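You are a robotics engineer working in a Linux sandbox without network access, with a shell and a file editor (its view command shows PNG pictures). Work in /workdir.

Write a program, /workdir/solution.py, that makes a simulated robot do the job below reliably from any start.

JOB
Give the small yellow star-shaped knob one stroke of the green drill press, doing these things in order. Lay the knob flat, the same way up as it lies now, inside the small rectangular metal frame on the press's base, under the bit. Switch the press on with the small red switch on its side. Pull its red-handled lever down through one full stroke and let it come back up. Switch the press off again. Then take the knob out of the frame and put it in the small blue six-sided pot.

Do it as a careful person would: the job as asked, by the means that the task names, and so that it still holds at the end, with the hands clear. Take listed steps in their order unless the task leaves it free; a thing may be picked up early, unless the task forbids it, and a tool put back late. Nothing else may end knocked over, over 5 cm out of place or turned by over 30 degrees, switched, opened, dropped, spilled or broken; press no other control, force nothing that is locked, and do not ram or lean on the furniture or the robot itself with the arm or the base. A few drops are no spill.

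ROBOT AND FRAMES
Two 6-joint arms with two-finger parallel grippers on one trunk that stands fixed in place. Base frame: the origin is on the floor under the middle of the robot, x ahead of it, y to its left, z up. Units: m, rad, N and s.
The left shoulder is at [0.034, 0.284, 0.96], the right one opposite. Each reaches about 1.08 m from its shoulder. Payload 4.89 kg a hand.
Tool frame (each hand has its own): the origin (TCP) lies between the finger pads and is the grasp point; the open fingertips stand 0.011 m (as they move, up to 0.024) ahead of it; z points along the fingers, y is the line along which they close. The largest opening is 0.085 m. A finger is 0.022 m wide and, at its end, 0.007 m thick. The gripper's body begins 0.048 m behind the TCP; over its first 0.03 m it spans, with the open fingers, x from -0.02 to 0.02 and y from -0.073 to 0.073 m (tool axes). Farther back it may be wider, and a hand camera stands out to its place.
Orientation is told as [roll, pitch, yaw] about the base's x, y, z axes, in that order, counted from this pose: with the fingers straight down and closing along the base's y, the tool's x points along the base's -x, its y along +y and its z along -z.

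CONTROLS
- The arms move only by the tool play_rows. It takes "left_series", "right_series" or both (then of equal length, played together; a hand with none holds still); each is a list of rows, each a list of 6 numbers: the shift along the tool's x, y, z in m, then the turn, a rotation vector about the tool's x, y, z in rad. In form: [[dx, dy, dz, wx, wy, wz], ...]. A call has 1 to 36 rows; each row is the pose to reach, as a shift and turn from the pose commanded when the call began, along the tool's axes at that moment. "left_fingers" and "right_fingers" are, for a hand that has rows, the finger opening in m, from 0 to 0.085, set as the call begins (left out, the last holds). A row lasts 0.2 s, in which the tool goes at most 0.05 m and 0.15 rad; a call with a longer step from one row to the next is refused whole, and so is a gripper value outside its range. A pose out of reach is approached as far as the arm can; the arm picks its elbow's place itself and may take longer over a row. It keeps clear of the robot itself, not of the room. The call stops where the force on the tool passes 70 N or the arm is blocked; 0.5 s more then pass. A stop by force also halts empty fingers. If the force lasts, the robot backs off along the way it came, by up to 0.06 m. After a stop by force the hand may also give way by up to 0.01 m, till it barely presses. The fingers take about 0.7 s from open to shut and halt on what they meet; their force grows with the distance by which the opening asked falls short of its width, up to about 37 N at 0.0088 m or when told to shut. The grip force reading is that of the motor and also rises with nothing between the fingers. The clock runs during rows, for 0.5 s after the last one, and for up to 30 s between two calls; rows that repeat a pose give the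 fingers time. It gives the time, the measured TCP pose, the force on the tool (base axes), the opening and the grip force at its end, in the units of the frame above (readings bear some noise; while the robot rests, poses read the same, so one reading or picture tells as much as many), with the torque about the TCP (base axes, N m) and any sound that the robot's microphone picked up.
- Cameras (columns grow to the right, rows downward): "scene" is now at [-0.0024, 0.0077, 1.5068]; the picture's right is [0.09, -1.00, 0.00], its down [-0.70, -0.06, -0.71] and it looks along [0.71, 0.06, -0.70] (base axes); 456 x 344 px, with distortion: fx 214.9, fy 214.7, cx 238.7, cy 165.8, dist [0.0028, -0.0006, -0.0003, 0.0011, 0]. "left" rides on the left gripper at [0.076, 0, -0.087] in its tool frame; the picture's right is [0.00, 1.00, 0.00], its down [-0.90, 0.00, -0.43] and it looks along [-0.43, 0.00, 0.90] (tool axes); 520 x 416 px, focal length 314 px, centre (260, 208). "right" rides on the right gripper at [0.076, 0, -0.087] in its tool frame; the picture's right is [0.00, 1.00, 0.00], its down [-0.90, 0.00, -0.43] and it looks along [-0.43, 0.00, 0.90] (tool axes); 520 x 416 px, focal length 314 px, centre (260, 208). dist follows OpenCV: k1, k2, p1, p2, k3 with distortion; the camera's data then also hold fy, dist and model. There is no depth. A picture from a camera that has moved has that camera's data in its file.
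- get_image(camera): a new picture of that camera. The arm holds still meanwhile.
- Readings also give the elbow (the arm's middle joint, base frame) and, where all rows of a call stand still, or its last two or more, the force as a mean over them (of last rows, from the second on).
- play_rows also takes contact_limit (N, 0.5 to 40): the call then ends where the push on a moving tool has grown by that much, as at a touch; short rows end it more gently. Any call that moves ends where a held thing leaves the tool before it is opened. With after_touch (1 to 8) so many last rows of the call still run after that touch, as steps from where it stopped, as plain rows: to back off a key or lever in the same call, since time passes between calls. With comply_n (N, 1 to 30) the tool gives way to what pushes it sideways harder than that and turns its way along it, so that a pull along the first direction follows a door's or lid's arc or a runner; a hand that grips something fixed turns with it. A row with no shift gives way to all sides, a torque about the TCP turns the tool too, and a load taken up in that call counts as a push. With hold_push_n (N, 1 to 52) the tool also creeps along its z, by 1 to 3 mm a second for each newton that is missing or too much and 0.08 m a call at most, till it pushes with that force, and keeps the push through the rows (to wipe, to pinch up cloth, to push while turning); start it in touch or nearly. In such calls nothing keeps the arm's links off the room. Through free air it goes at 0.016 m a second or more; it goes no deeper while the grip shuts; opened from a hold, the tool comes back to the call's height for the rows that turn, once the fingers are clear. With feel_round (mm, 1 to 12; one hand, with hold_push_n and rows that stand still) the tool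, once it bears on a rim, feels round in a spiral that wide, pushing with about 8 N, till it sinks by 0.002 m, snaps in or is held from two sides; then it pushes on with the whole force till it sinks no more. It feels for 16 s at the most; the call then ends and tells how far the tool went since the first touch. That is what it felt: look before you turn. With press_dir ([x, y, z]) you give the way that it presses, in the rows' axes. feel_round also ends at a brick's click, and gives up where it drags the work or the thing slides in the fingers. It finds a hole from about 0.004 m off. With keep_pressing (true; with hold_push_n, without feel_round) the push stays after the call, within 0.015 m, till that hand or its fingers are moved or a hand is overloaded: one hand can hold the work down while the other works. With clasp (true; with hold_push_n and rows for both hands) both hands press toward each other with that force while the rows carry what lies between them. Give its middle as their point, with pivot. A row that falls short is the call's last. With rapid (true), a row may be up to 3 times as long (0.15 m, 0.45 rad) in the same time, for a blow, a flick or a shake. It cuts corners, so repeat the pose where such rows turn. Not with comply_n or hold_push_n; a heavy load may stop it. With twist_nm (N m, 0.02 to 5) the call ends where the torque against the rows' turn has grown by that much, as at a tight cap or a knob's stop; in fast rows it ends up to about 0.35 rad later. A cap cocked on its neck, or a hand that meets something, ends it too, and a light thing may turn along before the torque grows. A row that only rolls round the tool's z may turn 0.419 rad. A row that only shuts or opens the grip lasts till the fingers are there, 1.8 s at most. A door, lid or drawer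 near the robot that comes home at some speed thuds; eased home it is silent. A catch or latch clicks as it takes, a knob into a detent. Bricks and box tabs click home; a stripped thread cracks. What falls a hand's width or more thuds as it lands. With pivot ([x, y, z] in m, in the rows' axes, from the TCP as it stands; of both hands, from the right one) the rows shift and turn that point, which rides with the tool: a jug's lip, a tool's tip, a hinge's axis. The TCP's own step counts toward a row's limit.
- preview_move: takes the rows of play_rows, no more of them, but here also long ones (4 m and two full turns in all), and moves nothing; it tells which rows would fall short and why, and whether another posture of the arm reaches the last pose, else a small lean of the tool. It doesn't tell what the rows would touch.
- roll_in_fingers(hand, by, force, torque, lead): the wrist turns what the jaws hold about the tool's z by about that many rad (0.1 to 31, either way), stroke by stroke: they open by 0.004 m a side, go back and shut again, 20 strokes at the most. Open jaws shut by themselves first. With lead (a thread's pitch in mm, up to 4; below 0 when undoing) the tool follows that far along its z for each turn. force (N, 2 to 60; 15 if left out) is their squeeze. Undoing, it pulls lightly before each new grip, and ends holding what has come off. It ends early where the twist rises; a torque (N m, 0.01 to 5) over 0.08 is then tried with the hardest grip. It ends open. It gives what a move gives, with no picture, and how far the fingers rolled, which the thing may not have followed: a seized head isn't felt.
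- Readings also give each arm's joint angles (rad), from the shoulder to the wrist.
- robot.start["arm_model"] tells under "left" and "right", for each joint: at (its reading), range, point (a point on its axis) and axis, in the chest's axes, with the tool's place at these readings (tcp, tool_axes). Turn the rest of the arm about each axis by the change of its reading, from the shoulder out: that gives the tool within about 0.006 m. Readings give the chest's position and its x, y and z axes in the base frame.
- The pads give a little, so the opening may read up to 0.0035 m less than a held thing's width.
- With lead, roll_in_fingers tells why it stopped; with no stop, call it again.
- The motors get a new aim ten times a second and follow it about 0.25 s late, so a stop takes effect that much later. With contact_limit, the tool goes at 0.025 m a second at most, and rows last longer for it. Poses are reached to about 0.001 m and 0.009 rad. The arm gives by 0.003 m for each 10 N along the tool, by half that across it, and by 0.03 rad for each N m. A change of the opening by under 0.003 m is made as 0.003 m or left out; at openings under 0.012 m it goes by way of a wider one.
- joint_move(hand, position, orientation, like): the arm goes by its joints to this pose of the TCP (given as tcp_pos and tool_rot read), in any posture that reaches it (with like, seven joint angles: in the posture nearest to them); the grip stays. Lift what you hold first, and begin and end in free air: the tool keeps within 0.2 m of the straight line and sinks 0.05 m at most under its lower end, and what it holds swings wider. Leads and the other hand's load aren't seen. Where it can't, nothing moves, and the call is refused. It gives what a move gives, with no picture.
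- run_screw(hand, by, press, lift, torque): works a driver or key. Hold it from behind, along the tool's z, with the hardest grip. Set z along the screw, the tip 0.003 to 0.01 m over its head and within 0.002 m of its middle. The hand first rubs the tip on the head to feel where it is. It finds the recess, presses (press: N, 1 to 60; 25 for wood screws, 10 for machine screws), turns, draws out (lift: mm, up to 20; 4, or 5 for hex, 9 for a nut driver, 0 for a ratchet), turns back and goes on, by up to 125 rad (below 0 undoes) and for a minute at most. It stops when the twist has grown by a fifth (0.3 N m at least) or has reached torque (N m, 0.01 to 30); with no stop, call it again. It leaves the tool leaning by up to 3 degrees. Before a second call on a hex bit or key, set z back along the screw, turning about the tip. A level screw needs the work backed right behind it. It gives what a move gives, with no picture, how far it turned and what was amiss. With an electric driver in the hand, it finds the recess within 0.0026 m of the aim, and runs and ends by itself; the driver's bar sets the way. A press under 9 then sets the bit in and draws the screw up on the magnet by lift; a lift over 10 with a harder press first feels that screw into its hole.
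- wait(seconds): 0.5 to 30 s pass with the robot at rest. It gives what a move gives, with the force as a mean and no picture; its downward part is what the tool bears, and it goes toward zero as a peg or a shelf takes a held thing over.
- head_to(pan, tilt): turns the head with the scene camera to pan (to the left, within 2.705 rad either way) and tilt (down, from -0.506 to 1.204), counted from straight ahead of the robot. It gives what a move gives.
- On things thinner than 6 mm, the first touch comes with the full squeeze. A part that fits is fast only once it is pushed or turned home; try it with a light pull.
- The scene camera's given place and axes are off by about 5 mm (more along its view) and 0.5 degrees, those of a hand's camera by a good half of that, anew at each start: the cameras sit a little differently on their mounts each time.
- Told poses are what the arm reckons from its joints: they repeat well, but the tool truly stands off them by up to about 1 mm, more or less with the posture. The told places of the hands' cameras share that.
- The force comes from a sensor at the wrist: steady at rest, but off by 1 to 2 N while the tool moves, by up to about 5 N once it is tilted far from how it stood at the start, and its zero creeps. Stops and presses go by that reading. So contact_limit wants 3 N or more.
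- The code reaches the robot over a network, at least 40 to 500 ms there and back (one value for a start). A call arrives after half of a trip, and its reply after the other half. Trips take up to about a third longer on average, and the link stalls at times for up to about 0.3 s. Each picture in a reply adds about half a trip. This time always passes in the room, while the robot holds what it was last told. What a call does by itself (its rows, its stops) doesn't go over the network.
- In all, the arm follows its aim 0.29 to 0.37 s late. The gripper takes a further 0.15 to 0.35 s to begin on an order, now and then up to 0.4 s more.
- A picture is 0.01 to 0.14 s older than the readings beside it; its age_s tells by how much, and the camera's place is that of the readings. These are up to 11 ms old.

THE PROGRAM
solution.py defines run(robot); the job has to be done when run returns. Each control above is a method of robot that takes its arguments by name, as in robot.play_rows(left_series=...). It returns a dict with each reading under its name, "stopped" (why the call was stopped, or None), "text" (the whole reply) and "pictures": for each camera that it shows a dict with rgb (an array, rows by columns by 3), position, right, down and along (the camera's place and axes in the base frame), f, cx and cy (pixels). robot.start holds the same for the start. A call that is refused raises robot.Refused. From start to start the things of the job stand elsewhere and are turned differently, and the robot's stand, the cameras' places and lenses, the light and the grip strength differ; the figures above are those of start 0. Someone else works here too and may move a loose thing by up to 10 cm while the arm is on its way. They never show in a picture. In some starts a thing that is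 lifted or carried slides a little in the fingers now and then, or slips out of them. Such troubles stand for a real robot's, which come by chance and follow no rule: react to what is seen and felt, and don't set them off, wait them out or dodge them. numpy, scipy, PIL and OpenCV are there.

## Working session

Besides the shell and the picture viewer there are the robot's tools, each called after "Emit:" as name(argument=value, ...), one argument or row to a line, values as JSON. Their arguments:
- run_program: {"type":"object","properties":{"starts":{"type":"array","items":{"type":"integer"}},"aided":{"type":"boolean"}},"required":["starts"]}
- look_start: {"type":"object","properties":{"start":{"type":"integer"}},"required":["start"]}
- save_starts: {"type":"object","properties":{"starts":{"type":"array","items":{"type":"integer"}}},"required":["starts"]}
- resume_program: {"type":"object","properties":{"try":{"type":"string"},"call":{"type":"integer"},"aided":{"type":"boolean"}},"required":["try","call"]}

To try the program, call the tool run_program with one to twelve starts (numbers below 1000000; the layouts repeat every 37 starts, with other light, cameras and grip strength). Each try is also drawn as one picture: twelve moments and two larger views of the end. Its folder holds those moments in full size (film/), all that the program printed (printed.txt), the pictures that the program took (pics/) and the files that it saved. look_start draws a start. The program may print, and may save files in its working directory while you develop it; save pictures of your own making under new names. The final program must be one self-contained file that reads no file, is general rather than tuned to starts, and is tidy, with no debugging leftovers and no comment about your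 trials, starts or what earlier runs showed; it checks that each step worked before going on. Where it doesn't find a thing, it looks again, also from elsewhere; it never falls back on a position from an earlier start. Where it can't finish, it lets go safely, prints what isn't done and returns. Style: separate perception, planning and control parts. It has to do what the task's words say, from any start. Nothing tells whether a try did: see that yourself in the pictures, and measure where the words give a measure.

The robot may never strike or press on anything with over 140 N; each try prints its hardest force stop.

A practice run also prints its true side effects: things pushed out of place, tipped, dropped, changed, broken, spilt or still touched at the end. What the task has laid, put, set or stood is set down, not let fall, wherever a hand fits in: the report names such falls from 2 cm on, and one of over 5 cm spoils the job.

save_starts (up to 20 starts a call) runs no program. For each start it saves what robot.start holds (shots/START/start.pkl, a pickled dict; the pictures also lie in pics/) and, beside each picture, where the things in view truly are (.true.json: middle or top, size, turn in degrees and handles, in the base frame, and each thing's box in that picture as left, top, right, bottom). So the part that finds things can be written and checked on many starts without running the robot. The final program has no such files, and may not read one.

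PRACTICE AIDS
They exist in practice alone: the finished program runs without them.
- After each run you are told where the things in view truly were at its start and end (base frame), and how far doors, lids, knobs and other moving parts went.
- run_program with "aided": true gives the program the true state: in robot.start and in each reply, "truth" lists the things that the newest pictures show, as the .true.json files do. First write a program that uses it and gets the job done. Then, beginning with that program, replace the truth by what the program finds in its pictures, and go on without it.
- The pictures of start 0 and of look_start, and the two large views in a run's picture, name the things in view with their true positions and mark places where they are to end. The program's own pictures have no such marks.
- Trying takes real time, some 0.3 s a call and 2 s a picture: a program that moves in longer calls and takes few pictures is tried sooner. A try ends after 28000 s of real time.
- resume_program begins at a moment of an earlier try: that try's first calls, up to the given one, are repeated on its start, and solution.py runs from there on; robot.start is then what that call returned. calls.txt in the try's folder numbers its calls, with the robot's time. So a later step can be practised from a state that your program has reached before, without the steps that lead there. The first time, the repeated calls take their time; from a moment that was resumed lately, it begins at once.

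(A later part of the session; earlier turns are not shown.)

```bash
cd /workdir && cat src/d_kin.py src/e_plan.py
```

```text
# =============================================================================
# Planning
# =============================================================================

JOINTS = [0, 1, 3, 4, 5, 6]


class Kinematics:
    """One arm, elbow up and wrist unflipped. The left arm is the right one's mirror image."""

    def __init__(self, start, side):
        model = start["arm_model"][side]
        points, axes = np.array(model["point"]), np.array(model["axis"])
        self.mirror = np.array([1.0, -1.0 if side == "left" else 1.0, 1.0])
        self.base = (points[0] + start["chest position"]) * self.mirror

        def link(a, b):
            return np.linalg.norm(np.cross(points[b] - points[a], axes[a]))

        self.upper_arm, self.forearm = link(1, 3), link(3, 4)
        self.wrist = abs((points[6] - points[5]) @ axes[5])
        self.sideways = abs((points[5] - points[0]) @ axes[1])
        self.tool = abs((np.array(model["tcp"]) - points[5]) @ axes[6])
        limits = np.array(model["range"])[JOINTS]
        self.low, self.high = limits[:, 0] + 0.08, limits[:, 1] - 0.08
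        self.low[2], self.low[4], self.high[4] = 0.35, 0.35, np.pi - 0.35

    def mirrored(self, rotations):
        return rotations * self.mirror * self.mirror[:, None]

    def chain(self, joints):
        """Shoulder, elbow, wrist points, the arm plane's normal and tool poses for rows of joints."""
        q = np.atleast_2d(joints).T
        swing = turn(Z, q[0])
        out, side = swing[:, :, 0], swing[:, :, 1]
        elbow = self.base + self.upper_arm * (np.sin(q[1])[:, None] * out + np.outer(np.cos(q[1]), Z))
        bend = q[1] + q[2]
        wrist1 = elbow + self.forearm * (np.sin(bend)[:, None] * out + np.outer(np.cos(bend), Z))
        pitch = swing @ turn(Y, bend - q[3])
        wrist2 = wrist1 + self.sideways * side
        wrist3 = wrist2 + self.wrist * pitch[:, :, 0]
        rotation = pitch @ turn(X, np.pi / 2 - q[4]) @ turn(Z, -q[5]) @ FINGERS_DOWN
        tools = np.tile(np.eye(4), (len(out), 1, 1))
        tools[:, :3, :3] = self.mirrored(rotation)
        tools[:, :3, 3] = (wrist3 + self.tool * rotation[:, :, 2]) * self.mirror
        shoulder = np.broadcast_to(self.base, elbow.shape)
        return [v * self.mirror for v in (shoulder, elbow, wrist1, wrist2, wrist3, side)] + [tools]

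    def tool_poses(self, joints):
        return self.chain(joints)[-1]

    def joints_for(self, poses, slack=0.0):
        """Joint angles for a stack of tool poses; NaN where there are none."""
        rotation = self.mirrored(poses[:, :3, :3])
        centre = poses[:, :3, 3] * self.mirror - self.tool * rotation[:, :, 2] - self.base
        radius = np.maximum(np.hypot(centre[:, 0], centre[:, 1]), self.sideways)
        q1 = np.arctan2(centre[:, 1], centre[:, 0]) - np.arcsin(self.sideways / radius)
        rest = turn(Z, -q1) @ rotation @ FINGERS_DOWN
        pitch = np.arctan2(rest[:, 0, 2], rest[:, 2, 2])
        q5 = np.pi / 2 + np.arcsin(np.clip(rest[:, 1, 2], -1, 1))
        q6 = np.arctan2(-rest[:, 1, 0], rest[:, 1, 1])
        out = np.sqrt(radius ** 2 - self.sideways ** 2) - self.wrist * np.cos(pitch)
        up = centre[:, 2] + self.wrist * np.sin(pitch)
        a, b = self.upper_arm, self.forearm
        q3 = np.arccos(np.clip((out ** 2 + up ** 2 - a ** 2 - b ** 2) / (2 * a * b), -1, 1))
        q2 = np.arctan2(out, up) - np.arctan2(b * np.sin(q3), a + b * np.cos(q3))
        middle = (self.low[3] + self.high[3]) / 2
        joints = np.stack([q1, q2, q3, wrap(q2 + q3 - pitch - middle) + middle, q5, q6], 1)
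        joints[(self.spare(joints) < -slack) | (radius < 1.5 * self.sideways)] = np.nan
        return joints

    def spare(self, joints):
        """How far each row of joint angles stays inside the limits."""
        return np.minimum(joints - self.low, self.high - joints).min(-1)



def spheres_along(start, end, count, radius):
    parts = np.linspace(0, 1, count)[None, :, None]
    centres = start[:, None] * (1 - parts) + end[:, None] * parts
    return np.concatenate([centres, np.full(centres.shape[:2] + (1,), radius)], -1)


class Body:
    """The spheres of one arm for rows of joint angles; the links' ones include a margin."""

    def __init__(self, kinematics, joints, hand):
        shoulder, elbow, wrist1, wrist2, wrist3, side, tools = kinematics.chain(joints)
        inner, along = 0.138 * side, tools[:, :3, 2]
        self.upper = np.hstack([
            spheres_along(shoulder + inner, elbow + inner, 7, 0.068),
            spheres_along(shoulder, shoulder - 0.1 * Z, 2, 0.07),
            spheres_along(elbow + 0.02 * side, elbow + 0.15 * side, 3, 0.068)])
        self.lower = np.hstack([
            spheres_along(0.85 * elbow + 0.15 * wrist1, wrist1, 7, 0.052),
            spheres_along(wrist1 - 0.018 * side, wrist2, 5, 0.05),
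            spheres_along(wrist2 + 0.12 * (wrist2 - wrist3), wrist3, 4, 0.05),
            spheres_along(wrist3 - 0.018 * along, wrist3 + 0.075 * along, 4, 0.05)])
        self.hand = placed(tools, hand)
        self.hand_hull = placed(tools, np.array([(0, 0, -0.015, 0.075), (0, 0, -0.09, 0.075),
                                                 (0.081, 0, -0.102, 0.029)]))

    def coarse(self):
        return np.hstack([self.upper, self.lower, self.hand_hull])


def sphere_gaps(first, second):
    """Least gap between two sets of spheres, for each row."""
    a, b = first[..., :3], second[..., :3]
    squares = (a ** 2).sum(-1)[:, :, None] + (b ** 2).sum(-1)[:, None] - 2 * a @ b.transpose(0, 2, 1)
    gaps = np.sqrt(np.maximum(squares, 0)) - first[:, :, None, 3] - second[:, None, :, 3]
    return gaps.min((1, 2))


def shape_gaps(shape, spheres):
    """Least gap between a shape and a set of spheres, for each row."""
    return (shape.distance(spheres[..., :3]) - spheres[..., 3]).min(-1)


class Workspace:
    """What the arms must keep off: the press, the loose things, the room round them, the robot."""

    ROOMY = 0.06
    TRUNK = [Box((-0.13, -0.57, 0.0), (0.185, 0.57, 0.8)),
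             Cylinder((-0.045, 0, 0.8), (-0.045, 0, 1.45), 0.035),
             Box((-0.14, -0.09, 1.42), (0.05, 0.09, 1.64))]
    SURROUNDINGS = {
        "bench": Box((-0.19, -3.0, -0.8), (0.6, 0.25, -PLATE_THICKNESS)),
        "back of the bench": Box((0.23, -3.0, -0.1), (0.6, 0.25, 0.06)),
        "machines to the right": Box((-0.06, -3.0, -0.1), (0.6, -0.308, 0.09)),
        "tall parts to the right": Box((0.03, -3.0, -0.1), (0.6, -0.32, 0.2)),
        "shelves to the left": Box((0.18, 0.32, -0.8), (0.6, 3.0, 0.27)),
        "wall": Wall((0.47, 0, 0), -X),
        "roof slope": Wall((0.5, 0, 0.4), (-0.615, 0, -0.789)),
    }
    PRESS_PARTS = dict(PRESS_GREEN, **PRESS_METAL, rod=ROD, handle=HANDLE,
                       switch=Box(SWITCH_OFF - SWITCH_HALF - SWITCH_TRAVEL * X, SWITCH_OFF + SWITCH_HALF))
    PRESS_HULL = Box((-0.17, -0.07, -PLATE_THICKNESS), (0.13, 0.07, 0.37))

    def __init__(self, press, doubt):
        self.press, self.doubt = press, doubt
        self.places = {}

    def shapes(self):
        feet = {thing: to_inner(self.press, place[:3, 3]) for thing, place in self.places.items()}
        loose = {thing.NAME: Cylinder(foot, foot + thing.HEIGHT * Z, thing.RADIUS) for thing, foot in feet.items()}
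        return {**self.SURROUNDINGS, **loose}

    def gaps(self, spheres, ignore=()):
        """Gap between each sphere and the nearest thing, at most ROOMY."""
        points, radii = to_inner(self.press, spheres[..., :3]), spheres[..., 3]
        nearest = np.min([shape.distance(points) for name, shape in self.shapes().items() if name not in ignore], 0)
        close = self.PRESS_HULL.distance(points) < radii + self.ROOMY
        near_press = points[close]
        parts = [shape.distance(near_press) for name, shape in self.PRESS_PARTS.items() if name not in ignore]
        nearest[close] = np.minimum(nearest[close], np.min(parts, 0))
        return np.minimum(nearest - radii, self.ROOMY) - self.doubt

    def clearance(self, body, ignore=(), other=None):
        """Least gaps round the hand and round the arm, for each row; only the hand may ignore things."""
        outer = np.hstack([body.lower, body.hand_hull])
        arm = [self.gaps(np.hstack([body.upper, body.lower])).min(1),
               *(shape_gaps(shape, outer) for shape in self.TRUNK),
               *(shape_gaps(shape, body.upper) for shape in self.TRUNK[1:]),
               sphere_gaps(outer[:, 7:], body.upper[:, :9]),
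               sphere_gaps(body.hand_hull, body.lower[:, :7]) + 0.01]
        if other is not None:
            arm.append(sphere_gaps(body.coarse(), other.coarse()) - 0.02)
        return np.array([self.gaps(body.hand, ignore).min(1), np.min(arm, 0)])


def shortfall(value, wanted):
    return np.clip(1 - value / wanted, 0, 1) ** 2


class Planner:
    """Rates poses and finds paths for one arm, clear of the workspace and of the other arm."""

    MARGIN = 0.02
    WEIGHTS = np.array([0.7, 0.7, 0.5, 0.3, 0.3, 0.12])
    BOWS = sorted(itertools.product((0, -0.05, -0.12, -0.22), (0, -0.08, 0.08), (0, 0.04, 0.1, 0.2)),
                  key=np.linalg.norm)

    def __init__(self, kinematics, workspace):
        self.kinematics, self.workspace = kinematics, workspace
        self.other = None
        self.random = np.random.default_rng(0)

    def clearance(self, joints, hand, ignore=()):
        return self.workspace.clearance(Body(self.kinematics, joints, hand), ignore, self.other)

    def costs(self, pose_lists, hand, ignore=(), need=0.002, wanted=0.015):
        """How tight each list of poses is; infinite if it is out of reach or a gap is under the need."""
        poses = np.array(pose_lists)
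        joints = self.kinematics.joints_for(poses.reshape(-1, 4, 4)).reshape(*poses.shape[:2], 6)
        usable = np.abs(np.diff(joints, axis=1, prepend=joints[:, :1])).max((1, 2)) < 0.9
        costs = np.full(len(poses), np.inf)
        if usable.any():
            gaps = self.clearance(joints[usable].reshape(-1, 6), hand, ignore)
            hand_gap, arm_gap = gaps.reshape(2, usable.sum(), -1).min(2)
            spare = self.kinematics.spare(joints[usable]).min(1)
            tightness = 3 * shortfall(hand_gap, wanted) + 4 * shortfall(arm_gap, 0.035) + 2 * shortfall(spare, 0.3)
            costs[usable] = np.where((hand_gap > need) & (arm_gap > 0.003), tightness, np.inf)
        return costs

    def passable(self, poses, hand, ignore=(), need=0.001):
        """Whether the straight lines through poses are free."""
        return np.isfinite(self.costs([interpolate(poses, 0.006, 0.06)], hand, ignore, need)[0])

    def effort(self, first, second):
        return np.linalg.norm((first - second) * self.WEIGHTS, axis=-1)

    def line(self, first, second):
        count = int(self.effort(first, second) / 0.012) + 2
        return np.linspace(first, second, count)

    def transit(self, start, goal, hand):
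        """Tool poses along a free way from joint angles to a tool pose, or None."""
        ends = np.array([start, self.kinematics.joints_for(goal[None], 0.03)[0]])
        if np.isnan(ends).any():
            return None
        at_ends = self.clearance(ends, hand).min(0) - 0.002

        def free(joints):
            reached = self.kinematics.joints_for(self.kinematics.tool_poses(joints), 0.04)
            eased = at_ends + 0.1 * self.effort(joints[:, None], ends)
            enough = self.clearance(joints, hand).min(0) >= np.minimum(self.MARGIN, eased.min(1))
            return enough & (np.abs(reached - joints).max(1) < 0.01)

        way = self.bowed(ends, free)
        if way is None:
            way = self.roundabout(ends, free)
        return None if way is None else [*self.kinematics.tool_poses(way[1:-1]), goal]

    def bowed(self, ends, free):
        """Joint angles along the straight line between the ends, or along the least bow that is free."""
        straight = interpolate(self.kinematics.tool_poses(ends), 0.012, 0.06)
        swell = np.sin(np.linspace(0, np.pi, len(straight)))
        for bow in self.BOWS if len(straight) > 6 else self.BOWS[:1]:
            poses = straight.copy()
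            poses[:, :3, 3] += np.outer(swell, self.workspace.press[:3, :3] @ bow)
            way = self.kinematics.joints_for(poses, 0.04)
            if np.abs(np.diff(way, axis=0)).max() < 0.15 and free(way[::5]).all() and free(way).all():
                return way
        return None

    def roundabout(self, ends, free):
        """Joint angles along a way of straight lines in joint space."""
        def joined(first, second):
            return free(self.line(first, second)).all()

        corners = list(ends) if joined(*ends) else self.search(*ends, free)
        if corners is None:
            return None
        for _ in range(60):
            corners = self.shortened(corners, joined)
        return np.vstack([self.line(a, b) for a, b in zip(corners[:-1], corners[1:])])

    def search(self, start, goal, free):
        """Grow a tree from each end until the two meet."""
        low = np.maximum(np.minimum(start, goal) - 0.7, self.kinematics.low)
        high = np.minimum(np.maximum(start, goal) + 0.7, self.kinematics.high)

        def grow(tree, target, reach):
            branch = min(tree, key=lambda b: self.effort(b[-1], target))
            way = self.line(branch[-1], target)[:reach]
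            good = int(np.argmin(np.r_[free(way), False]))
            if good > 2 or good == len(way):
                tree.append(branch + [way[good - 1]])
                return tree[-1]
            return branch

        trees = [[start]], [[goal]]
        for attempt in range(500):
            tip = grow(trees[attempt % 2], self.random.uniform(low, high), 20)
            met = grow(trees[1 - attempt % 2], tip[-1], None)
            if np.allclose(met[-1], tip[-1]):
                return (met + tip[-2::-1]) if attempt % 2 else (tip + met[-2::-1])
        return None

    def shortened(self, corners, joined):
        """Try to cut across between two random places of a path."""
        if len(corners) < 3:
            return corners
        i, j = np.sort(self.random.choice(len(corners) - 1, 2, replace=False))
        if joined(corners[i], corners[j + 1]):
            return corners[:i + 1] + corners[j + 1:]
        a, b = (corners[k] + self.random.random() * (corners[k + 1] - corners[k]) for k in (i, j))
        return corners[:i + 1] + [a, b] + corners[j + 1:] if joined(a, b) else corners
```

```bash
cd /workdir && cat src/f_moves.py src/g_control.py
```

```text
# ---- Manoeuvres -------------------------------------------------------------

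Plan = collections.namedtuple("Plan", "cost poses")
NO_PLAN = Plan(np.inf, None)

VIEW_GAP, WIDE_GAP, NARROW_GAP, HUB_GAP = 0.05, 0.04, 0.03, 2 * Knob.HUB_RADIUS
POT_GAP, SWITCH_GAP, LEVER_GAP = 0.021, 0.017, 0.034
GRIP_HEIGHT = Knob.STAR_HEIGHT + 0.0025
HOVER_HEIGHT, HOP_HEIGHT = 0.025, FRAME_WALL + 0.004
SEAT_HEADINGS = rad([-15, 15])
LANDING_X = -0.0065
SURVEY_VIEWS = [(0.26, 40, 0), (0.22, 35, -55), (0.18, 42, 0), (0.22, 35, 55),
                (0.25, 30, 25), (0.25, 30, -25), (0.2, 50, 0)]


def ranked(costs, pose_lists, count=4):
    """The cheapest few as plans."""
    return [Plan(costs[i], pose_lists[i]) for i in np.argsort(costs)[:count] if np.isfinite(costs[i])]


def cheapest(plans):
    return min(plans, key=lambda plan: plan.cost, default=NO_PLAN)


def backed(tool, distance):
    return tool @ pose(-distance * Z)


def leaning(azimuth, tilt):
    """Tool axes with the fingers pointing down and toward the azimuth, the camera underneath."""
    return turn(Z, azimuth) @ turn(Y, -tilt) @ FINGERS_DOWN


def parking(planner, side):
    """Poses with the whole arm at the robot's side, out of the other arm's way."""
    sign = 1 if side == "left" else -1
    options = np.array(list(itertools.product(np.arange(0.05, 0.5, 0.1), (0.5, 0.6, 0.7, 0.8), (0.95, 1.05, 1.15))))
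    tools = np.array([pose((x, sign * y, z), leaning(sign * rad(45), 0.0)) for x, y, z in options])
    hand = hand_spheres(VIEW_GAP)
    spheres = Body(planner.kinematics, np.nan_to_num(planner.kinematics.joints_for(tools)), hand).coarse()
    inward = (spheres[..., 3] - sign * spheres[..., 1]).max(1)
    costs = planner.costs(tools[:, None], hand, need=0.02, wanted=0.04)
    return ranked(costs + 8 * inward + options @ (1, -0.5, -0.5), tools[:, None])


def viewing(target, distance, azimuth, slant, roll):
    """The tool pose whose camera looks at a target along an azimuth, slanted from straight down."""
    rotation = leaning(azimuth, slant) @ turn(Z, np.pi / 2 + roll)
    return pose(target - distance * rotation[:, 2], rotation) @ inverse(CAMERA_MOUNT)


def viewpoints(planner, joints, target, distance, slant, azimuth=None):
    """Tool poses with an open sight of a target, close to a slant and an azimuth in the press's frame."""
    workspace = planner.workspace
    options = np.array(list(itertools.product((distance, 1.25 * distance), rad(np.arange(-120, 121, 15)),
                                              slant + rad([-12, 0, 12, 24]), rad([-45, 0, 45]))))
    tools = np.array([viewing(target, far, heading(workspace.press) + bearing, lean, roll)
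                      for far, bearing, lean, roll in options])
    liking = np.abs(options - (distance, azimuth or 0, slant, 0)) @ (5, 0.1 if azimuth is None else 2, 2, 0.3)
    liking += planner.effort(planner.kinematics.joints_for(tools), joints)
    cameras = (tools @ CAMERA_MOUNT)[:, :3, 3]
    sight = spheres_along(target + 0.03 * unit(cameras - target), cameras, 12, -workspace.doubt)
    targets = [thing.NAME for thing, place in workspace.places.items() if apart(place, pose(target)) < thing.RADIUS]
    hidden = shortfall(workspace.gaps(sight, ("bench", "plate", "bit", "knob", *targets)).min(1), 0.025)
    costs = planner.costs(tools[:, None], hand_spheres(VIEW_GAP), need=0.012, wanted=0.03)
    return ranked(costs + liking + 8 * hidden, tools[:, None])


def hub_grip(foot, azimuth, tilt):
    """The tool pose that holds an upright knob by its hub, the fingers' lowest corners just over the star."""
    rotation = leaning(azimuth, tilt)
    behind = FINGER_HALF_WIDTH * max(0, 1 - tilt / rad(40)) * turn(Z, azimuth)[:, 0]
    return pose(foot + GRIP_HEIGHT * Z - behind - rotation @ (FINGER_HALF_WIDTH, 0, fingertip(HUB_GAP)), rotation)


def in_frame(press, knob):
    return (np.abs(to_inner(press, knob[:3, 3])[:2]) < FRAME_INSIDE).all()


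def under_chuck(press, knob):
    return np.linalg.norm(to_inner(press, knob[:3, 3])[:2]) < 0.05


def way_down(press, knob, grip):
    """Hover, hop and grip poses for taking or leaving the knob: from above, or level under the chuck."""
    back = unit(grip[:3, 2] * (-1, -1, 0) + 1e-9 * X) * (0.045 if under_chuck(press, knob) else 0.015)
    rise = press[2, 3] + HOVER_HEIGHT - min(knob[2, 3], press[2, 3])
    return [shifted(grip, back + rise * Z), shifted(grip, 0.1 * back + HOP_HEIGHT * Z), grip]


def pick_gap(press, knob):
    return NARROW_GAP if under_chuck(press, knob) else WIDE_GAP


def pick_costs(planner, knob, azimuths, tilt):
    press = planner.workspace.press
    ways = [way_down(press, knob, hub_grip(knob[:3, 3], azimuth, tilt)) for azimuth in azimuths]
    return planner.costs(ways, hand_spheres(pick_gap(press, knob)), ("knob",), wanted=0.012), ways


def seat_pose(angle):
    """The knob in the press's frame, against the frame's front wall, so that the bit passes the hub."""
    rim = Knob.rim() @ turn(Z, angle).T
    return level_pose(-FRAME_INSIDE[0] - rim[:, 0].min(), -(rim[:, 1].min() + rim[:, 1].max()) / 2, 0, angle)


def seating_way(press, held, angle):
    """Hover, hop, landing and seat poses of the tool that lay a held knob in the frame at a heading."""
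    seat = seat_pose(angle)
    landing = press @ shifted(seat, (LANDING_X - seat[0, 3]) * X)
    return [*way_down(press, landing, landing @ inverse(held)), press @ seat @ inverse(held)]


def seatings(planner, held):
    """Ways to lay a held knob in the frame, the best first."""
    press = planner.workspace.press
    angles = [angle + k * Knob.PERIOD for angle in SEAT_HEADINGS for k in range(5)]
    options = list(itertools.product(angles, rad([0, -4, 4])))
    ways = [seating_way(press, held, angle + error) for angle, error in options]
    askew = [abs(heading(inverse(press) @ way[0] @ pose(rotation=FINGERS_DOWN))) + 6 * abs(error)
             for way, (_, error) in zip(ways, options)]
    return ranked(planner.costs(ways, hand_spheres(NARROW_GAP), ("knob",), wanted=0.008) + askew, ways)


def picks_for_frame(planner, knob):
    """Ways to take the knob so that it can be laid in the frame as it is held, the best first."""
    press = planner.workspace.press
    costs, ways = [], []
    for tilt, angle in itertools.product(rad([42, 46, 50, 55]), SEAT_HEADINGS):
        bearings = rad(np.arange(-60, 61, 10))
        helds = [inverse(hub_grip(np.zeros(3), bearing, tilt)) @ level_pose(0, 0, 0, angle) for bearing in bearings]
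        laying = planner.costs([seating_way(press, held, angle) for held in helds], hand_spheres(NARROW_GAP),
                               ("knob",), need=0.003, wanted=0.008) + np.abs(bearings)
        for index in np.argsort(laying)[:7]:
            turns = wrap(heading(knob) - heading(press) - angle + np.arange(5) * Knob.PERIOD)
            taking, pick_ways = pick_costs(planner, knob, heading(press) + bearings[index] + turns, tilt)
            costs.extend(laying[index] + taking + 0.3 * np.abs(turns))
            ways.extend(pick_ways)
    return ranked(costs, ways)


def picks(planner, knob, tilts):
    """Ways to take the knob from any side, the best first."""
    azimuths = rad(np.arange(-180, 180, 10))
    costs, ways = [], []
    for tilt in tilts:
        taking, pick_ways = pick_costs(planner, knob, azimuths, tilt)
        costs.extend(taking + 0.2 * np.abs(wrap(azimuths - heading(planner.workspace.press))) + tilt)
        ways.extend(pick_ways)
    return ranked(costs, ways)


def set_downs(planner, held):
    """Ways to lay a held knob on an open part of the bench, the best first."""
    press = planner.workspace.press
    spots = itertools.product((-0.13, -0.08, -0.03, 0.02), (-0.2, -0.16, -0.12, 0.12, 0.16), [-PLATE_THICKNESS])
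    options = np.array([(*spot, angle) for spot in spots for angle in rad(np.arange(-180, 180, 30))])
    knobs = [press @ level_pose(*option) for option in options]
    ways = [way_down(press, knob, knob @ inverse(held)) for knob in knobs]
    around = np.array([(*to_outer(knob, 0.02 * Z), Knob.RADIUS) for knob in knobs])
    crowded = shortfall(planner.workspace.gaps(around, ("bench", "knob")), 0.05)
    askew = [abs(heading(inverse(press) @ way[0] @ pose(rotation=FINGERS_DOWN))) for way in ways]
    costs = planner.costs(ways, hand_spheres(WIDE_GAP), ("knob",), wanted=0.012)
    return ranked(costs + 8 * crowded + 0.3 * np.array(askew) + 3 * np.hypot(*(options[:, :2] - (-0.05, -0.16)).T), ways)


def pot_way(pot, held, azimuth, tilt, ahead):
    """Hover and end poses of the tool that put a held knob on the pot's floor."""
    turned = leaning(azimuth, tilt) @ held[:3, :3]
    lowest = (Knob.rim() @ turned.T)[:, 2].min()
    star = pot[:3, 3] + ahead * turn(Z, azimuth)[:, 0] + (Pot.FLOOR - lowest) * Z
    end = pose(star - Knob.STAR_HEIGHT / 2 * turned[:, 2] * (1, 1, 0), turned) @ inverse(held)
    return [shifted(end, (Pot.HEIGHT - Pot.FLOOR + 0.015) * Z), end]


def pottings(planner, joints, pot, held):
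    """Ways to put a held knob in the pot, the best first."""
    options = itertools.product(rad(np.arange(-180, 180, 15)), rad([15, 20, 24, 28]), (-0.0015, 0))
    ways = np.array([pot_way(pot, held, *option) for option in options])
    spheres = placed(inverse(pot) @ ways[:, 1], hand_spheres(POT_GAP, held))
    room = (Pot.wall_distance(spheres[..., :3]) - spheres[..., 3]).min(1)
    slopes = np.arccos(np.clip((ways[:, 1] @ held)[:, 2, 2], -1, 1))
    effort = np.nan_to_num(planner.effort(planner.kinematics.joints_for(ways[:, 0]), joints))
    costs = planner.costs(ways, hand_spheres(POT_GAP), ("knob", "pot"))
    return ranked(costs + 500 * np.maximum(0.003 - room, 0) + 2 * slopes ** 2 + effort, ways)


def switch_ways(planner):
    """Standoff and straddle poses at the middle of the switch's travel, the best first."""
    press = planner.workspace.press
    ways, liking = [], []
    for swing, tilt, flip in itertools.product(rad([0, -12, 12, -24, 24]), rad(np.arange(30, 91, 10)), (0, np.pi)):
        rotation = leaning(swing - np.pi / 2, tilt)
        corner = SWITCH_OFF + (-SWITCH_TRAVEL / 2, -0.0035 + 0.012 * abs(np.sin(swing)),
                               0.008 * (np.sin(tilt) - np.cos(tilt)))
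        middle = press @ pose(corner - rotation @ (-FINGER_HALF_WIDTH, 0, fingertip(SWITCH_GAP)),
                              rotation @ turn(Z, flip))
        ways.append([backed(middle, 0.05), middle,
                     *(shifted(middle, sign * 0.022 * press[:3, 0]) for sign in (-1, 1))])
        liking.append(3 * abs(swing) + 0.5 * abs(tilt - rad(65)))
    return ranked(planner.costs(ways, hand_spheres(SWITCH_GAP), ("switch",), 0.001, 0.003) + liking, ways)


class LeverPath:
    """Tool poses that cage the handle through the stroke; swing is about the lever, lean toward its pivot."""

    ANGLES = np.linspace(0, LEVER_STROKE + rad(7), 11)
    SWINGS, LEANS = rad(np.arange(-45, 61, 15)), rad(np.arange(-45, 91, 15))
    FROM_THE_SIDE = np.array([[0, 1, 0], [0, 0, 1], [1, 0, 0]])
    GRIP_RADIUS = 0.195

    def __init__(self, press, flip, stances):
        self.press, self.flip, self.stances = press, flip, np.array(stances)

    @classmethod
    def on_lever(cls, angle, swing, lean, flip):
        rotation = turn(Z, swing) @ turn(X, -lean) @ cls.FROM_THE_SIDE @ turn(Z, flip)
        depth = 0.008 + 0.008 * min(1.0, angle / LEVER_STROKE)
        return backed(pose(cls.GRIP_RADIUS * Z, rotation), fingertip(LEVER_GAP) - depth)

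    def at(self, angle):
        swing, lean = (np.interp(angle, self.ANGLES, column) for column in self.stances.T)
        return self.press @ lever_frame(angle) @ self.on_lever(angle, swing, lean, self.flip)

    def between(self, first, last):
        return [self.at(angle) for angle in np.linspace(first, last, 41)[1:]]

    def __getitem__(self, index):
        """The standoff and the caging pose at the lever's rest."""
        return (backed(self.at(0.0), 0.06), self.at(0.0))[index]

    def angle_of(self, tool):
        angles = np.linspace(0, self.ANGLES[-1], 171)
        return min(angles, key=lambda angle: np.linalg.norm(self.at(angle)[:3, 3] - tool[:3, 3]))

    @classmethod
    def best(cls, planner, flip):
        """The cheapest sequence of stances, stage by stage."""
        press, hand = planner.workspace.press, hand_spheres(LEVER_GAP)
        stances = np.array(list(itertools.product(cls.SWINGS, cls.LEANS)))
        change = np.abs(stances[:, None] - stances)
        steps = np.where(change.max(-1) < rad(16), 2 * (change ** 2).sum(-1) + 0.3 * change.sum(-1), np.inf)
        liking = 0.4 * stances[:, 0] ** 2 + 0.2 * (stances[:, 1] - rad(30)) ** 2
        totals, choices, previous = None, [], None
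        for angle in cls.ANGLES:
            local = np.array([cls.on_lever(angle, *stance, flip) for stance in stances])
            at_rest = placed(lever_frame(0.0) @ local, hand)
            fits = np.minimum(shape_gaps(ROD, at_rest) - 0.006, shape_gaps(HANDLE, at_rest)) > 0.001
            tools = press @ lever_frame(angle) @ local
            joints = planner.kinematics.joints_for(tools)
            costs = np.where(fits, planner.costs(tools[:, None], hand, ("handle", "rod"), 0.003, 0.012), np.inf)
            if totals is None:
                totals = planner.costs(backed(tools, 0.06)[:, None], hand, need=0.01, wanted=0.025)
            else:
                smooth = np.abs(joints[:, None] - previous).max(-1) < 0.6
                through = np.where(smooth, steps + totals, np.inf)
                choices.append(through.argmin(1))
                totals = through.min(1)
            totals, previous = totals + costs + liking, joints
        chain = [totals.argmin()]
        for choice in reversed(choices):
            chain.insert(0, choice[chain[0]])
        path = cls(press, flip, stances[chain])
        way = [path[0], path[1], *path.between(0.0, cls.ANGLES[-1])]
        if not np.isfinite(totals.min()) or not planner.passable(way, hand, ("handle", "rod")):
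            return NO_PLAN
        return Plan(totals.min(), path)


# =============================================================================
# Control
# =============================================================================

SIDES = ("right", "left")
ROWS_PER_CALL = 36
BRISK, STEADY, SLOW, CAREFUL, CREEP = (0.045, 0.135), (0.02, 0.08), (0.006, 0.04), (0.003, 0.04), (0.001, 0.02)


def paced(path, pace):
    """Rows along a path of close poses, with a soft start and end; a pace is a row's shift and turn."""
    shifts = np.linalg.norm(np.diff(path[:, :3, 3], axis=0), axis=1)
    turns = Rotation.from_matrix(path[:-1, :3, :3].transpose(0, 2, 1) @ path[1:, :3, :3]).magnitude()
    length = np.r_[0, np.cumsum(np.maximum(shifts / pace[0], turns / pace[1]) + 1e-9)]
    count = int(np.ceil(length[-1] + 1.0))
    speeds = np.minimum(1.0, 0.5 * np.minimum(np.arange(1, count + 1), np.arange(count, 0, -1)))
    rows = []
    for reached in np.cumsum(speeds) / speeds.sum() * length[-1]:
        index = min(np.searchsorted(length, reached, "right") - 1, len(path) - 2)
        part = (reached - length[index]) / (length[index + 1] - length[index])
        rows.append(path[index] @ nudge(part * offset(path[index], path[index + 1])))
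    return rows


class Arm:
    """Moves one arm along given poses and keeps its latest readings."""

    def __init__(self, robot, side):
        self.robot, self.side = robot, side
        self.kinematics = Kinematics(robot.start, side)
        self.held = None
        self.read(robot.start)
        self.aim = self.pose

    def read(self, reply):
        def value(name):
            return np.array(reply[f"{self.side}_{name}"], float)

        rotation = Rotation.from_euler("xyz", value("tool_rot")).as_matrix() @ FINGERS_DOWN
        self.pose = pose(value("tcp_pos"), rotation)
        self.joints = value("joint angles")[JOINTS]
        self.force = value("contact_force")
        self.gap = float(value("finger_gap"))
        self.stopped = reply["stopped"]
        debug_reply(self, reply)

    def body(self):
        return Body(self.kinematics, self.joints, hand_spheres(self.gap, self.held))

    def play(self, rows, fingers=None, **options):
        """Play poses as rows. False if the robot stopped on the way."""
        for first in range(0, len(rows), ROWS_PER_CALL):
            part = rows[first:first + ROWS_PER_CALL]
            order = {f"{self.side}_series": [offset(self.aim, row).tolist() for row in part]}
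            if fingers is not None:
                order[f"{self.side}_fingers"] = float(fingers)
            self.read(self.robot.play_rows(**order, **options))
            self.aim = self.pose if self.stopped else part[-1]
            if self.held is not None and self.gap < HUB_GAP - 0.005:
                raise Setback("the knob slipped out of the fingers")
            if self.stopped:
                return False
        return True

    def follow(self, path, pace=BRISK, fingers=None, **options):
        """Run along a path of close poses without a halt."""
        rows = paced(np.array([self.aim, *path]), pace)
        return self.play(rows + rows[-1:], fingers, **options)

    def go(self, *goals, pace=STEADY, fingers=None, **options):
        """Go to each of the goals in turn, in straight lines."""
        rows = [row for pair in zip([self.aim, *goals], goals) for row in paced(np.array(pair), pace)]
        return self.play(rows + rows[-1:], fingers, **options)

    def shift(self, shift, pace=SLOW, **options):
        return self.go(shifted(self.aim, shift), pace=pace, **options)

    def touch(self, shift, force=4, pace=CREEP):
        """Shift till the hand meets something. False if it met nothing."""
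        return not self.shift(shift, pace, contact_limit=force)

    def set_fingers(self, gap):
        self.held = None
        self.play([self.aim] * 5, gap)


class Rig:
    """Both arms, their cameras and the map that they move in. One arm works while the other is parked."""

    def __init__(self, robot, press):
        self.robot = robot
        self.workspace = Workspace(press, doubt=0.02)
        self.survey = Survey(press)
        self.arms = {side: Arm(robot, side) for side in SIDES}
        self.planners = {side: Planner(self.arms[side].kinematics, self.workspace) for side in SIDES}
        self.parks = {side: cheapest(parking(self.planners[side], side)).poses for side in SIDES}
        self.surveyed = set()
        for side, other in (SIDES, SIDES[::-1]):
            if self.parks[other] is None:
                raise Unfinished(f"there is no room for the {other} arm to stand by")
            kinematics = self.arms[other].kinematics
            self.planners[side].other = Body(kinematics, kinematics.joints_for(np.array(self.parks[other])),
                                             hand_spheres(VIEW_GAP))

    @property
    def press(self):
        return self.workspace.press

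    def other(self, arm):
        return self.arms[SIDES[1 - SIDES.index(arm.side)]]

    def choose(self, plans_for, penalty=lambda side: 0.0):
        """The arm with the best of the plans that a function gives for a planner, and its plans."""
        plans = {side: plans_for(self.planners[side]) for side in SIDES}
        side = min(SIDES, key=lambda side: cheapest(plans[side]).cost + penalty(side))
        return self.arms[side], plans[side]

    def park(self, arm):
        if np.linalg.norm(offset(arm.aim, self.parks[arm.side][0])) > 0.02:
            planner = self.planners[arm.side]
            parked, planner.other = planner.other, self.other(arm).body()
            try:
                self.move(arm, [Plan(0.0, self.parks[arm.side])], VIEW_GAP)
            finally:
                planner.other = parked

    def travel(self, arm, plans, gap=None):
        """Bring an arm to the first pose of one of the plans, the other arm out of its way; gives that plan's poses."""
        self.park(self.other(arm))
        return self.move(arm, plans, gap)

    def move(self, arm, plans, gap):
        hand = hand_spheres(max(gap or 0, arm.gap), arm.held)
        for plan in plans:
            way = self.planners[arm.side].transit(arm.joints, plan.poses[0], hand)
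            if way is not None:
                arrived = arm.follow(way, BRISK if arm.held is None else STEADY, gap)
                if not arrived or np.linalg.norm(offset(arm.aim, arm.pose)[:3]) > 0.01:
                    raise Setback(f"the {arm.side} arm was held up on its way")
                return plan.poses
        debug_fail(self, arm, plans, hand)
        raise Setback(f"there is no free way for the {arm.side} arm")

    def picture(self, arm):
        picture = self.robot.get_image(camera=arm.side)["pictures"][arm.side]
        return self.survey.place(View(picture, arm.side, arm.pose, arm.gap))

    def scene(self):
        return View(self.robot.get_image(camera="scene")["pictures"]["scene"])

    def look_at(self, arm, target, distance, slant, azimuth=None):
        """Bring a hand's camera to a good place and take a picture of a target."""
        self.travel(arm, viewpoints(self.planners[arm.side], arm.joints, target, distance, slant, azimuth), VIEW_GAP)
        return self.picture(arm)

    def calibrate(self, arm):
        """Measure the press's pose and the mount of an arm's camera, once for each arm."""
        if arm.side in self.surveyed:
            return
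        good = 0
        for distance, slant, azimuth in SURVEY_VIEWS:
            view = self.look_at(arm, to_outer(self.press, -0.015 * X), distance, rad(slant), rad(azimuth))
            if not self.survey.views:
                self.survey.press = PressFinder(view).refine(self.press)[1]
            if self.survey.add(view):
                good += 1
                self.workspace.press, self.workspace.doubt = self.survey.press, 0.0 if good > 1 else 0.005
            debug_survey(self, arm)
            if good == 4:
                break
        if good < 3:
            raise Setback("the frame on the press's base wasn't seen well enough")
        self.surveyed.add(arm.side)
```

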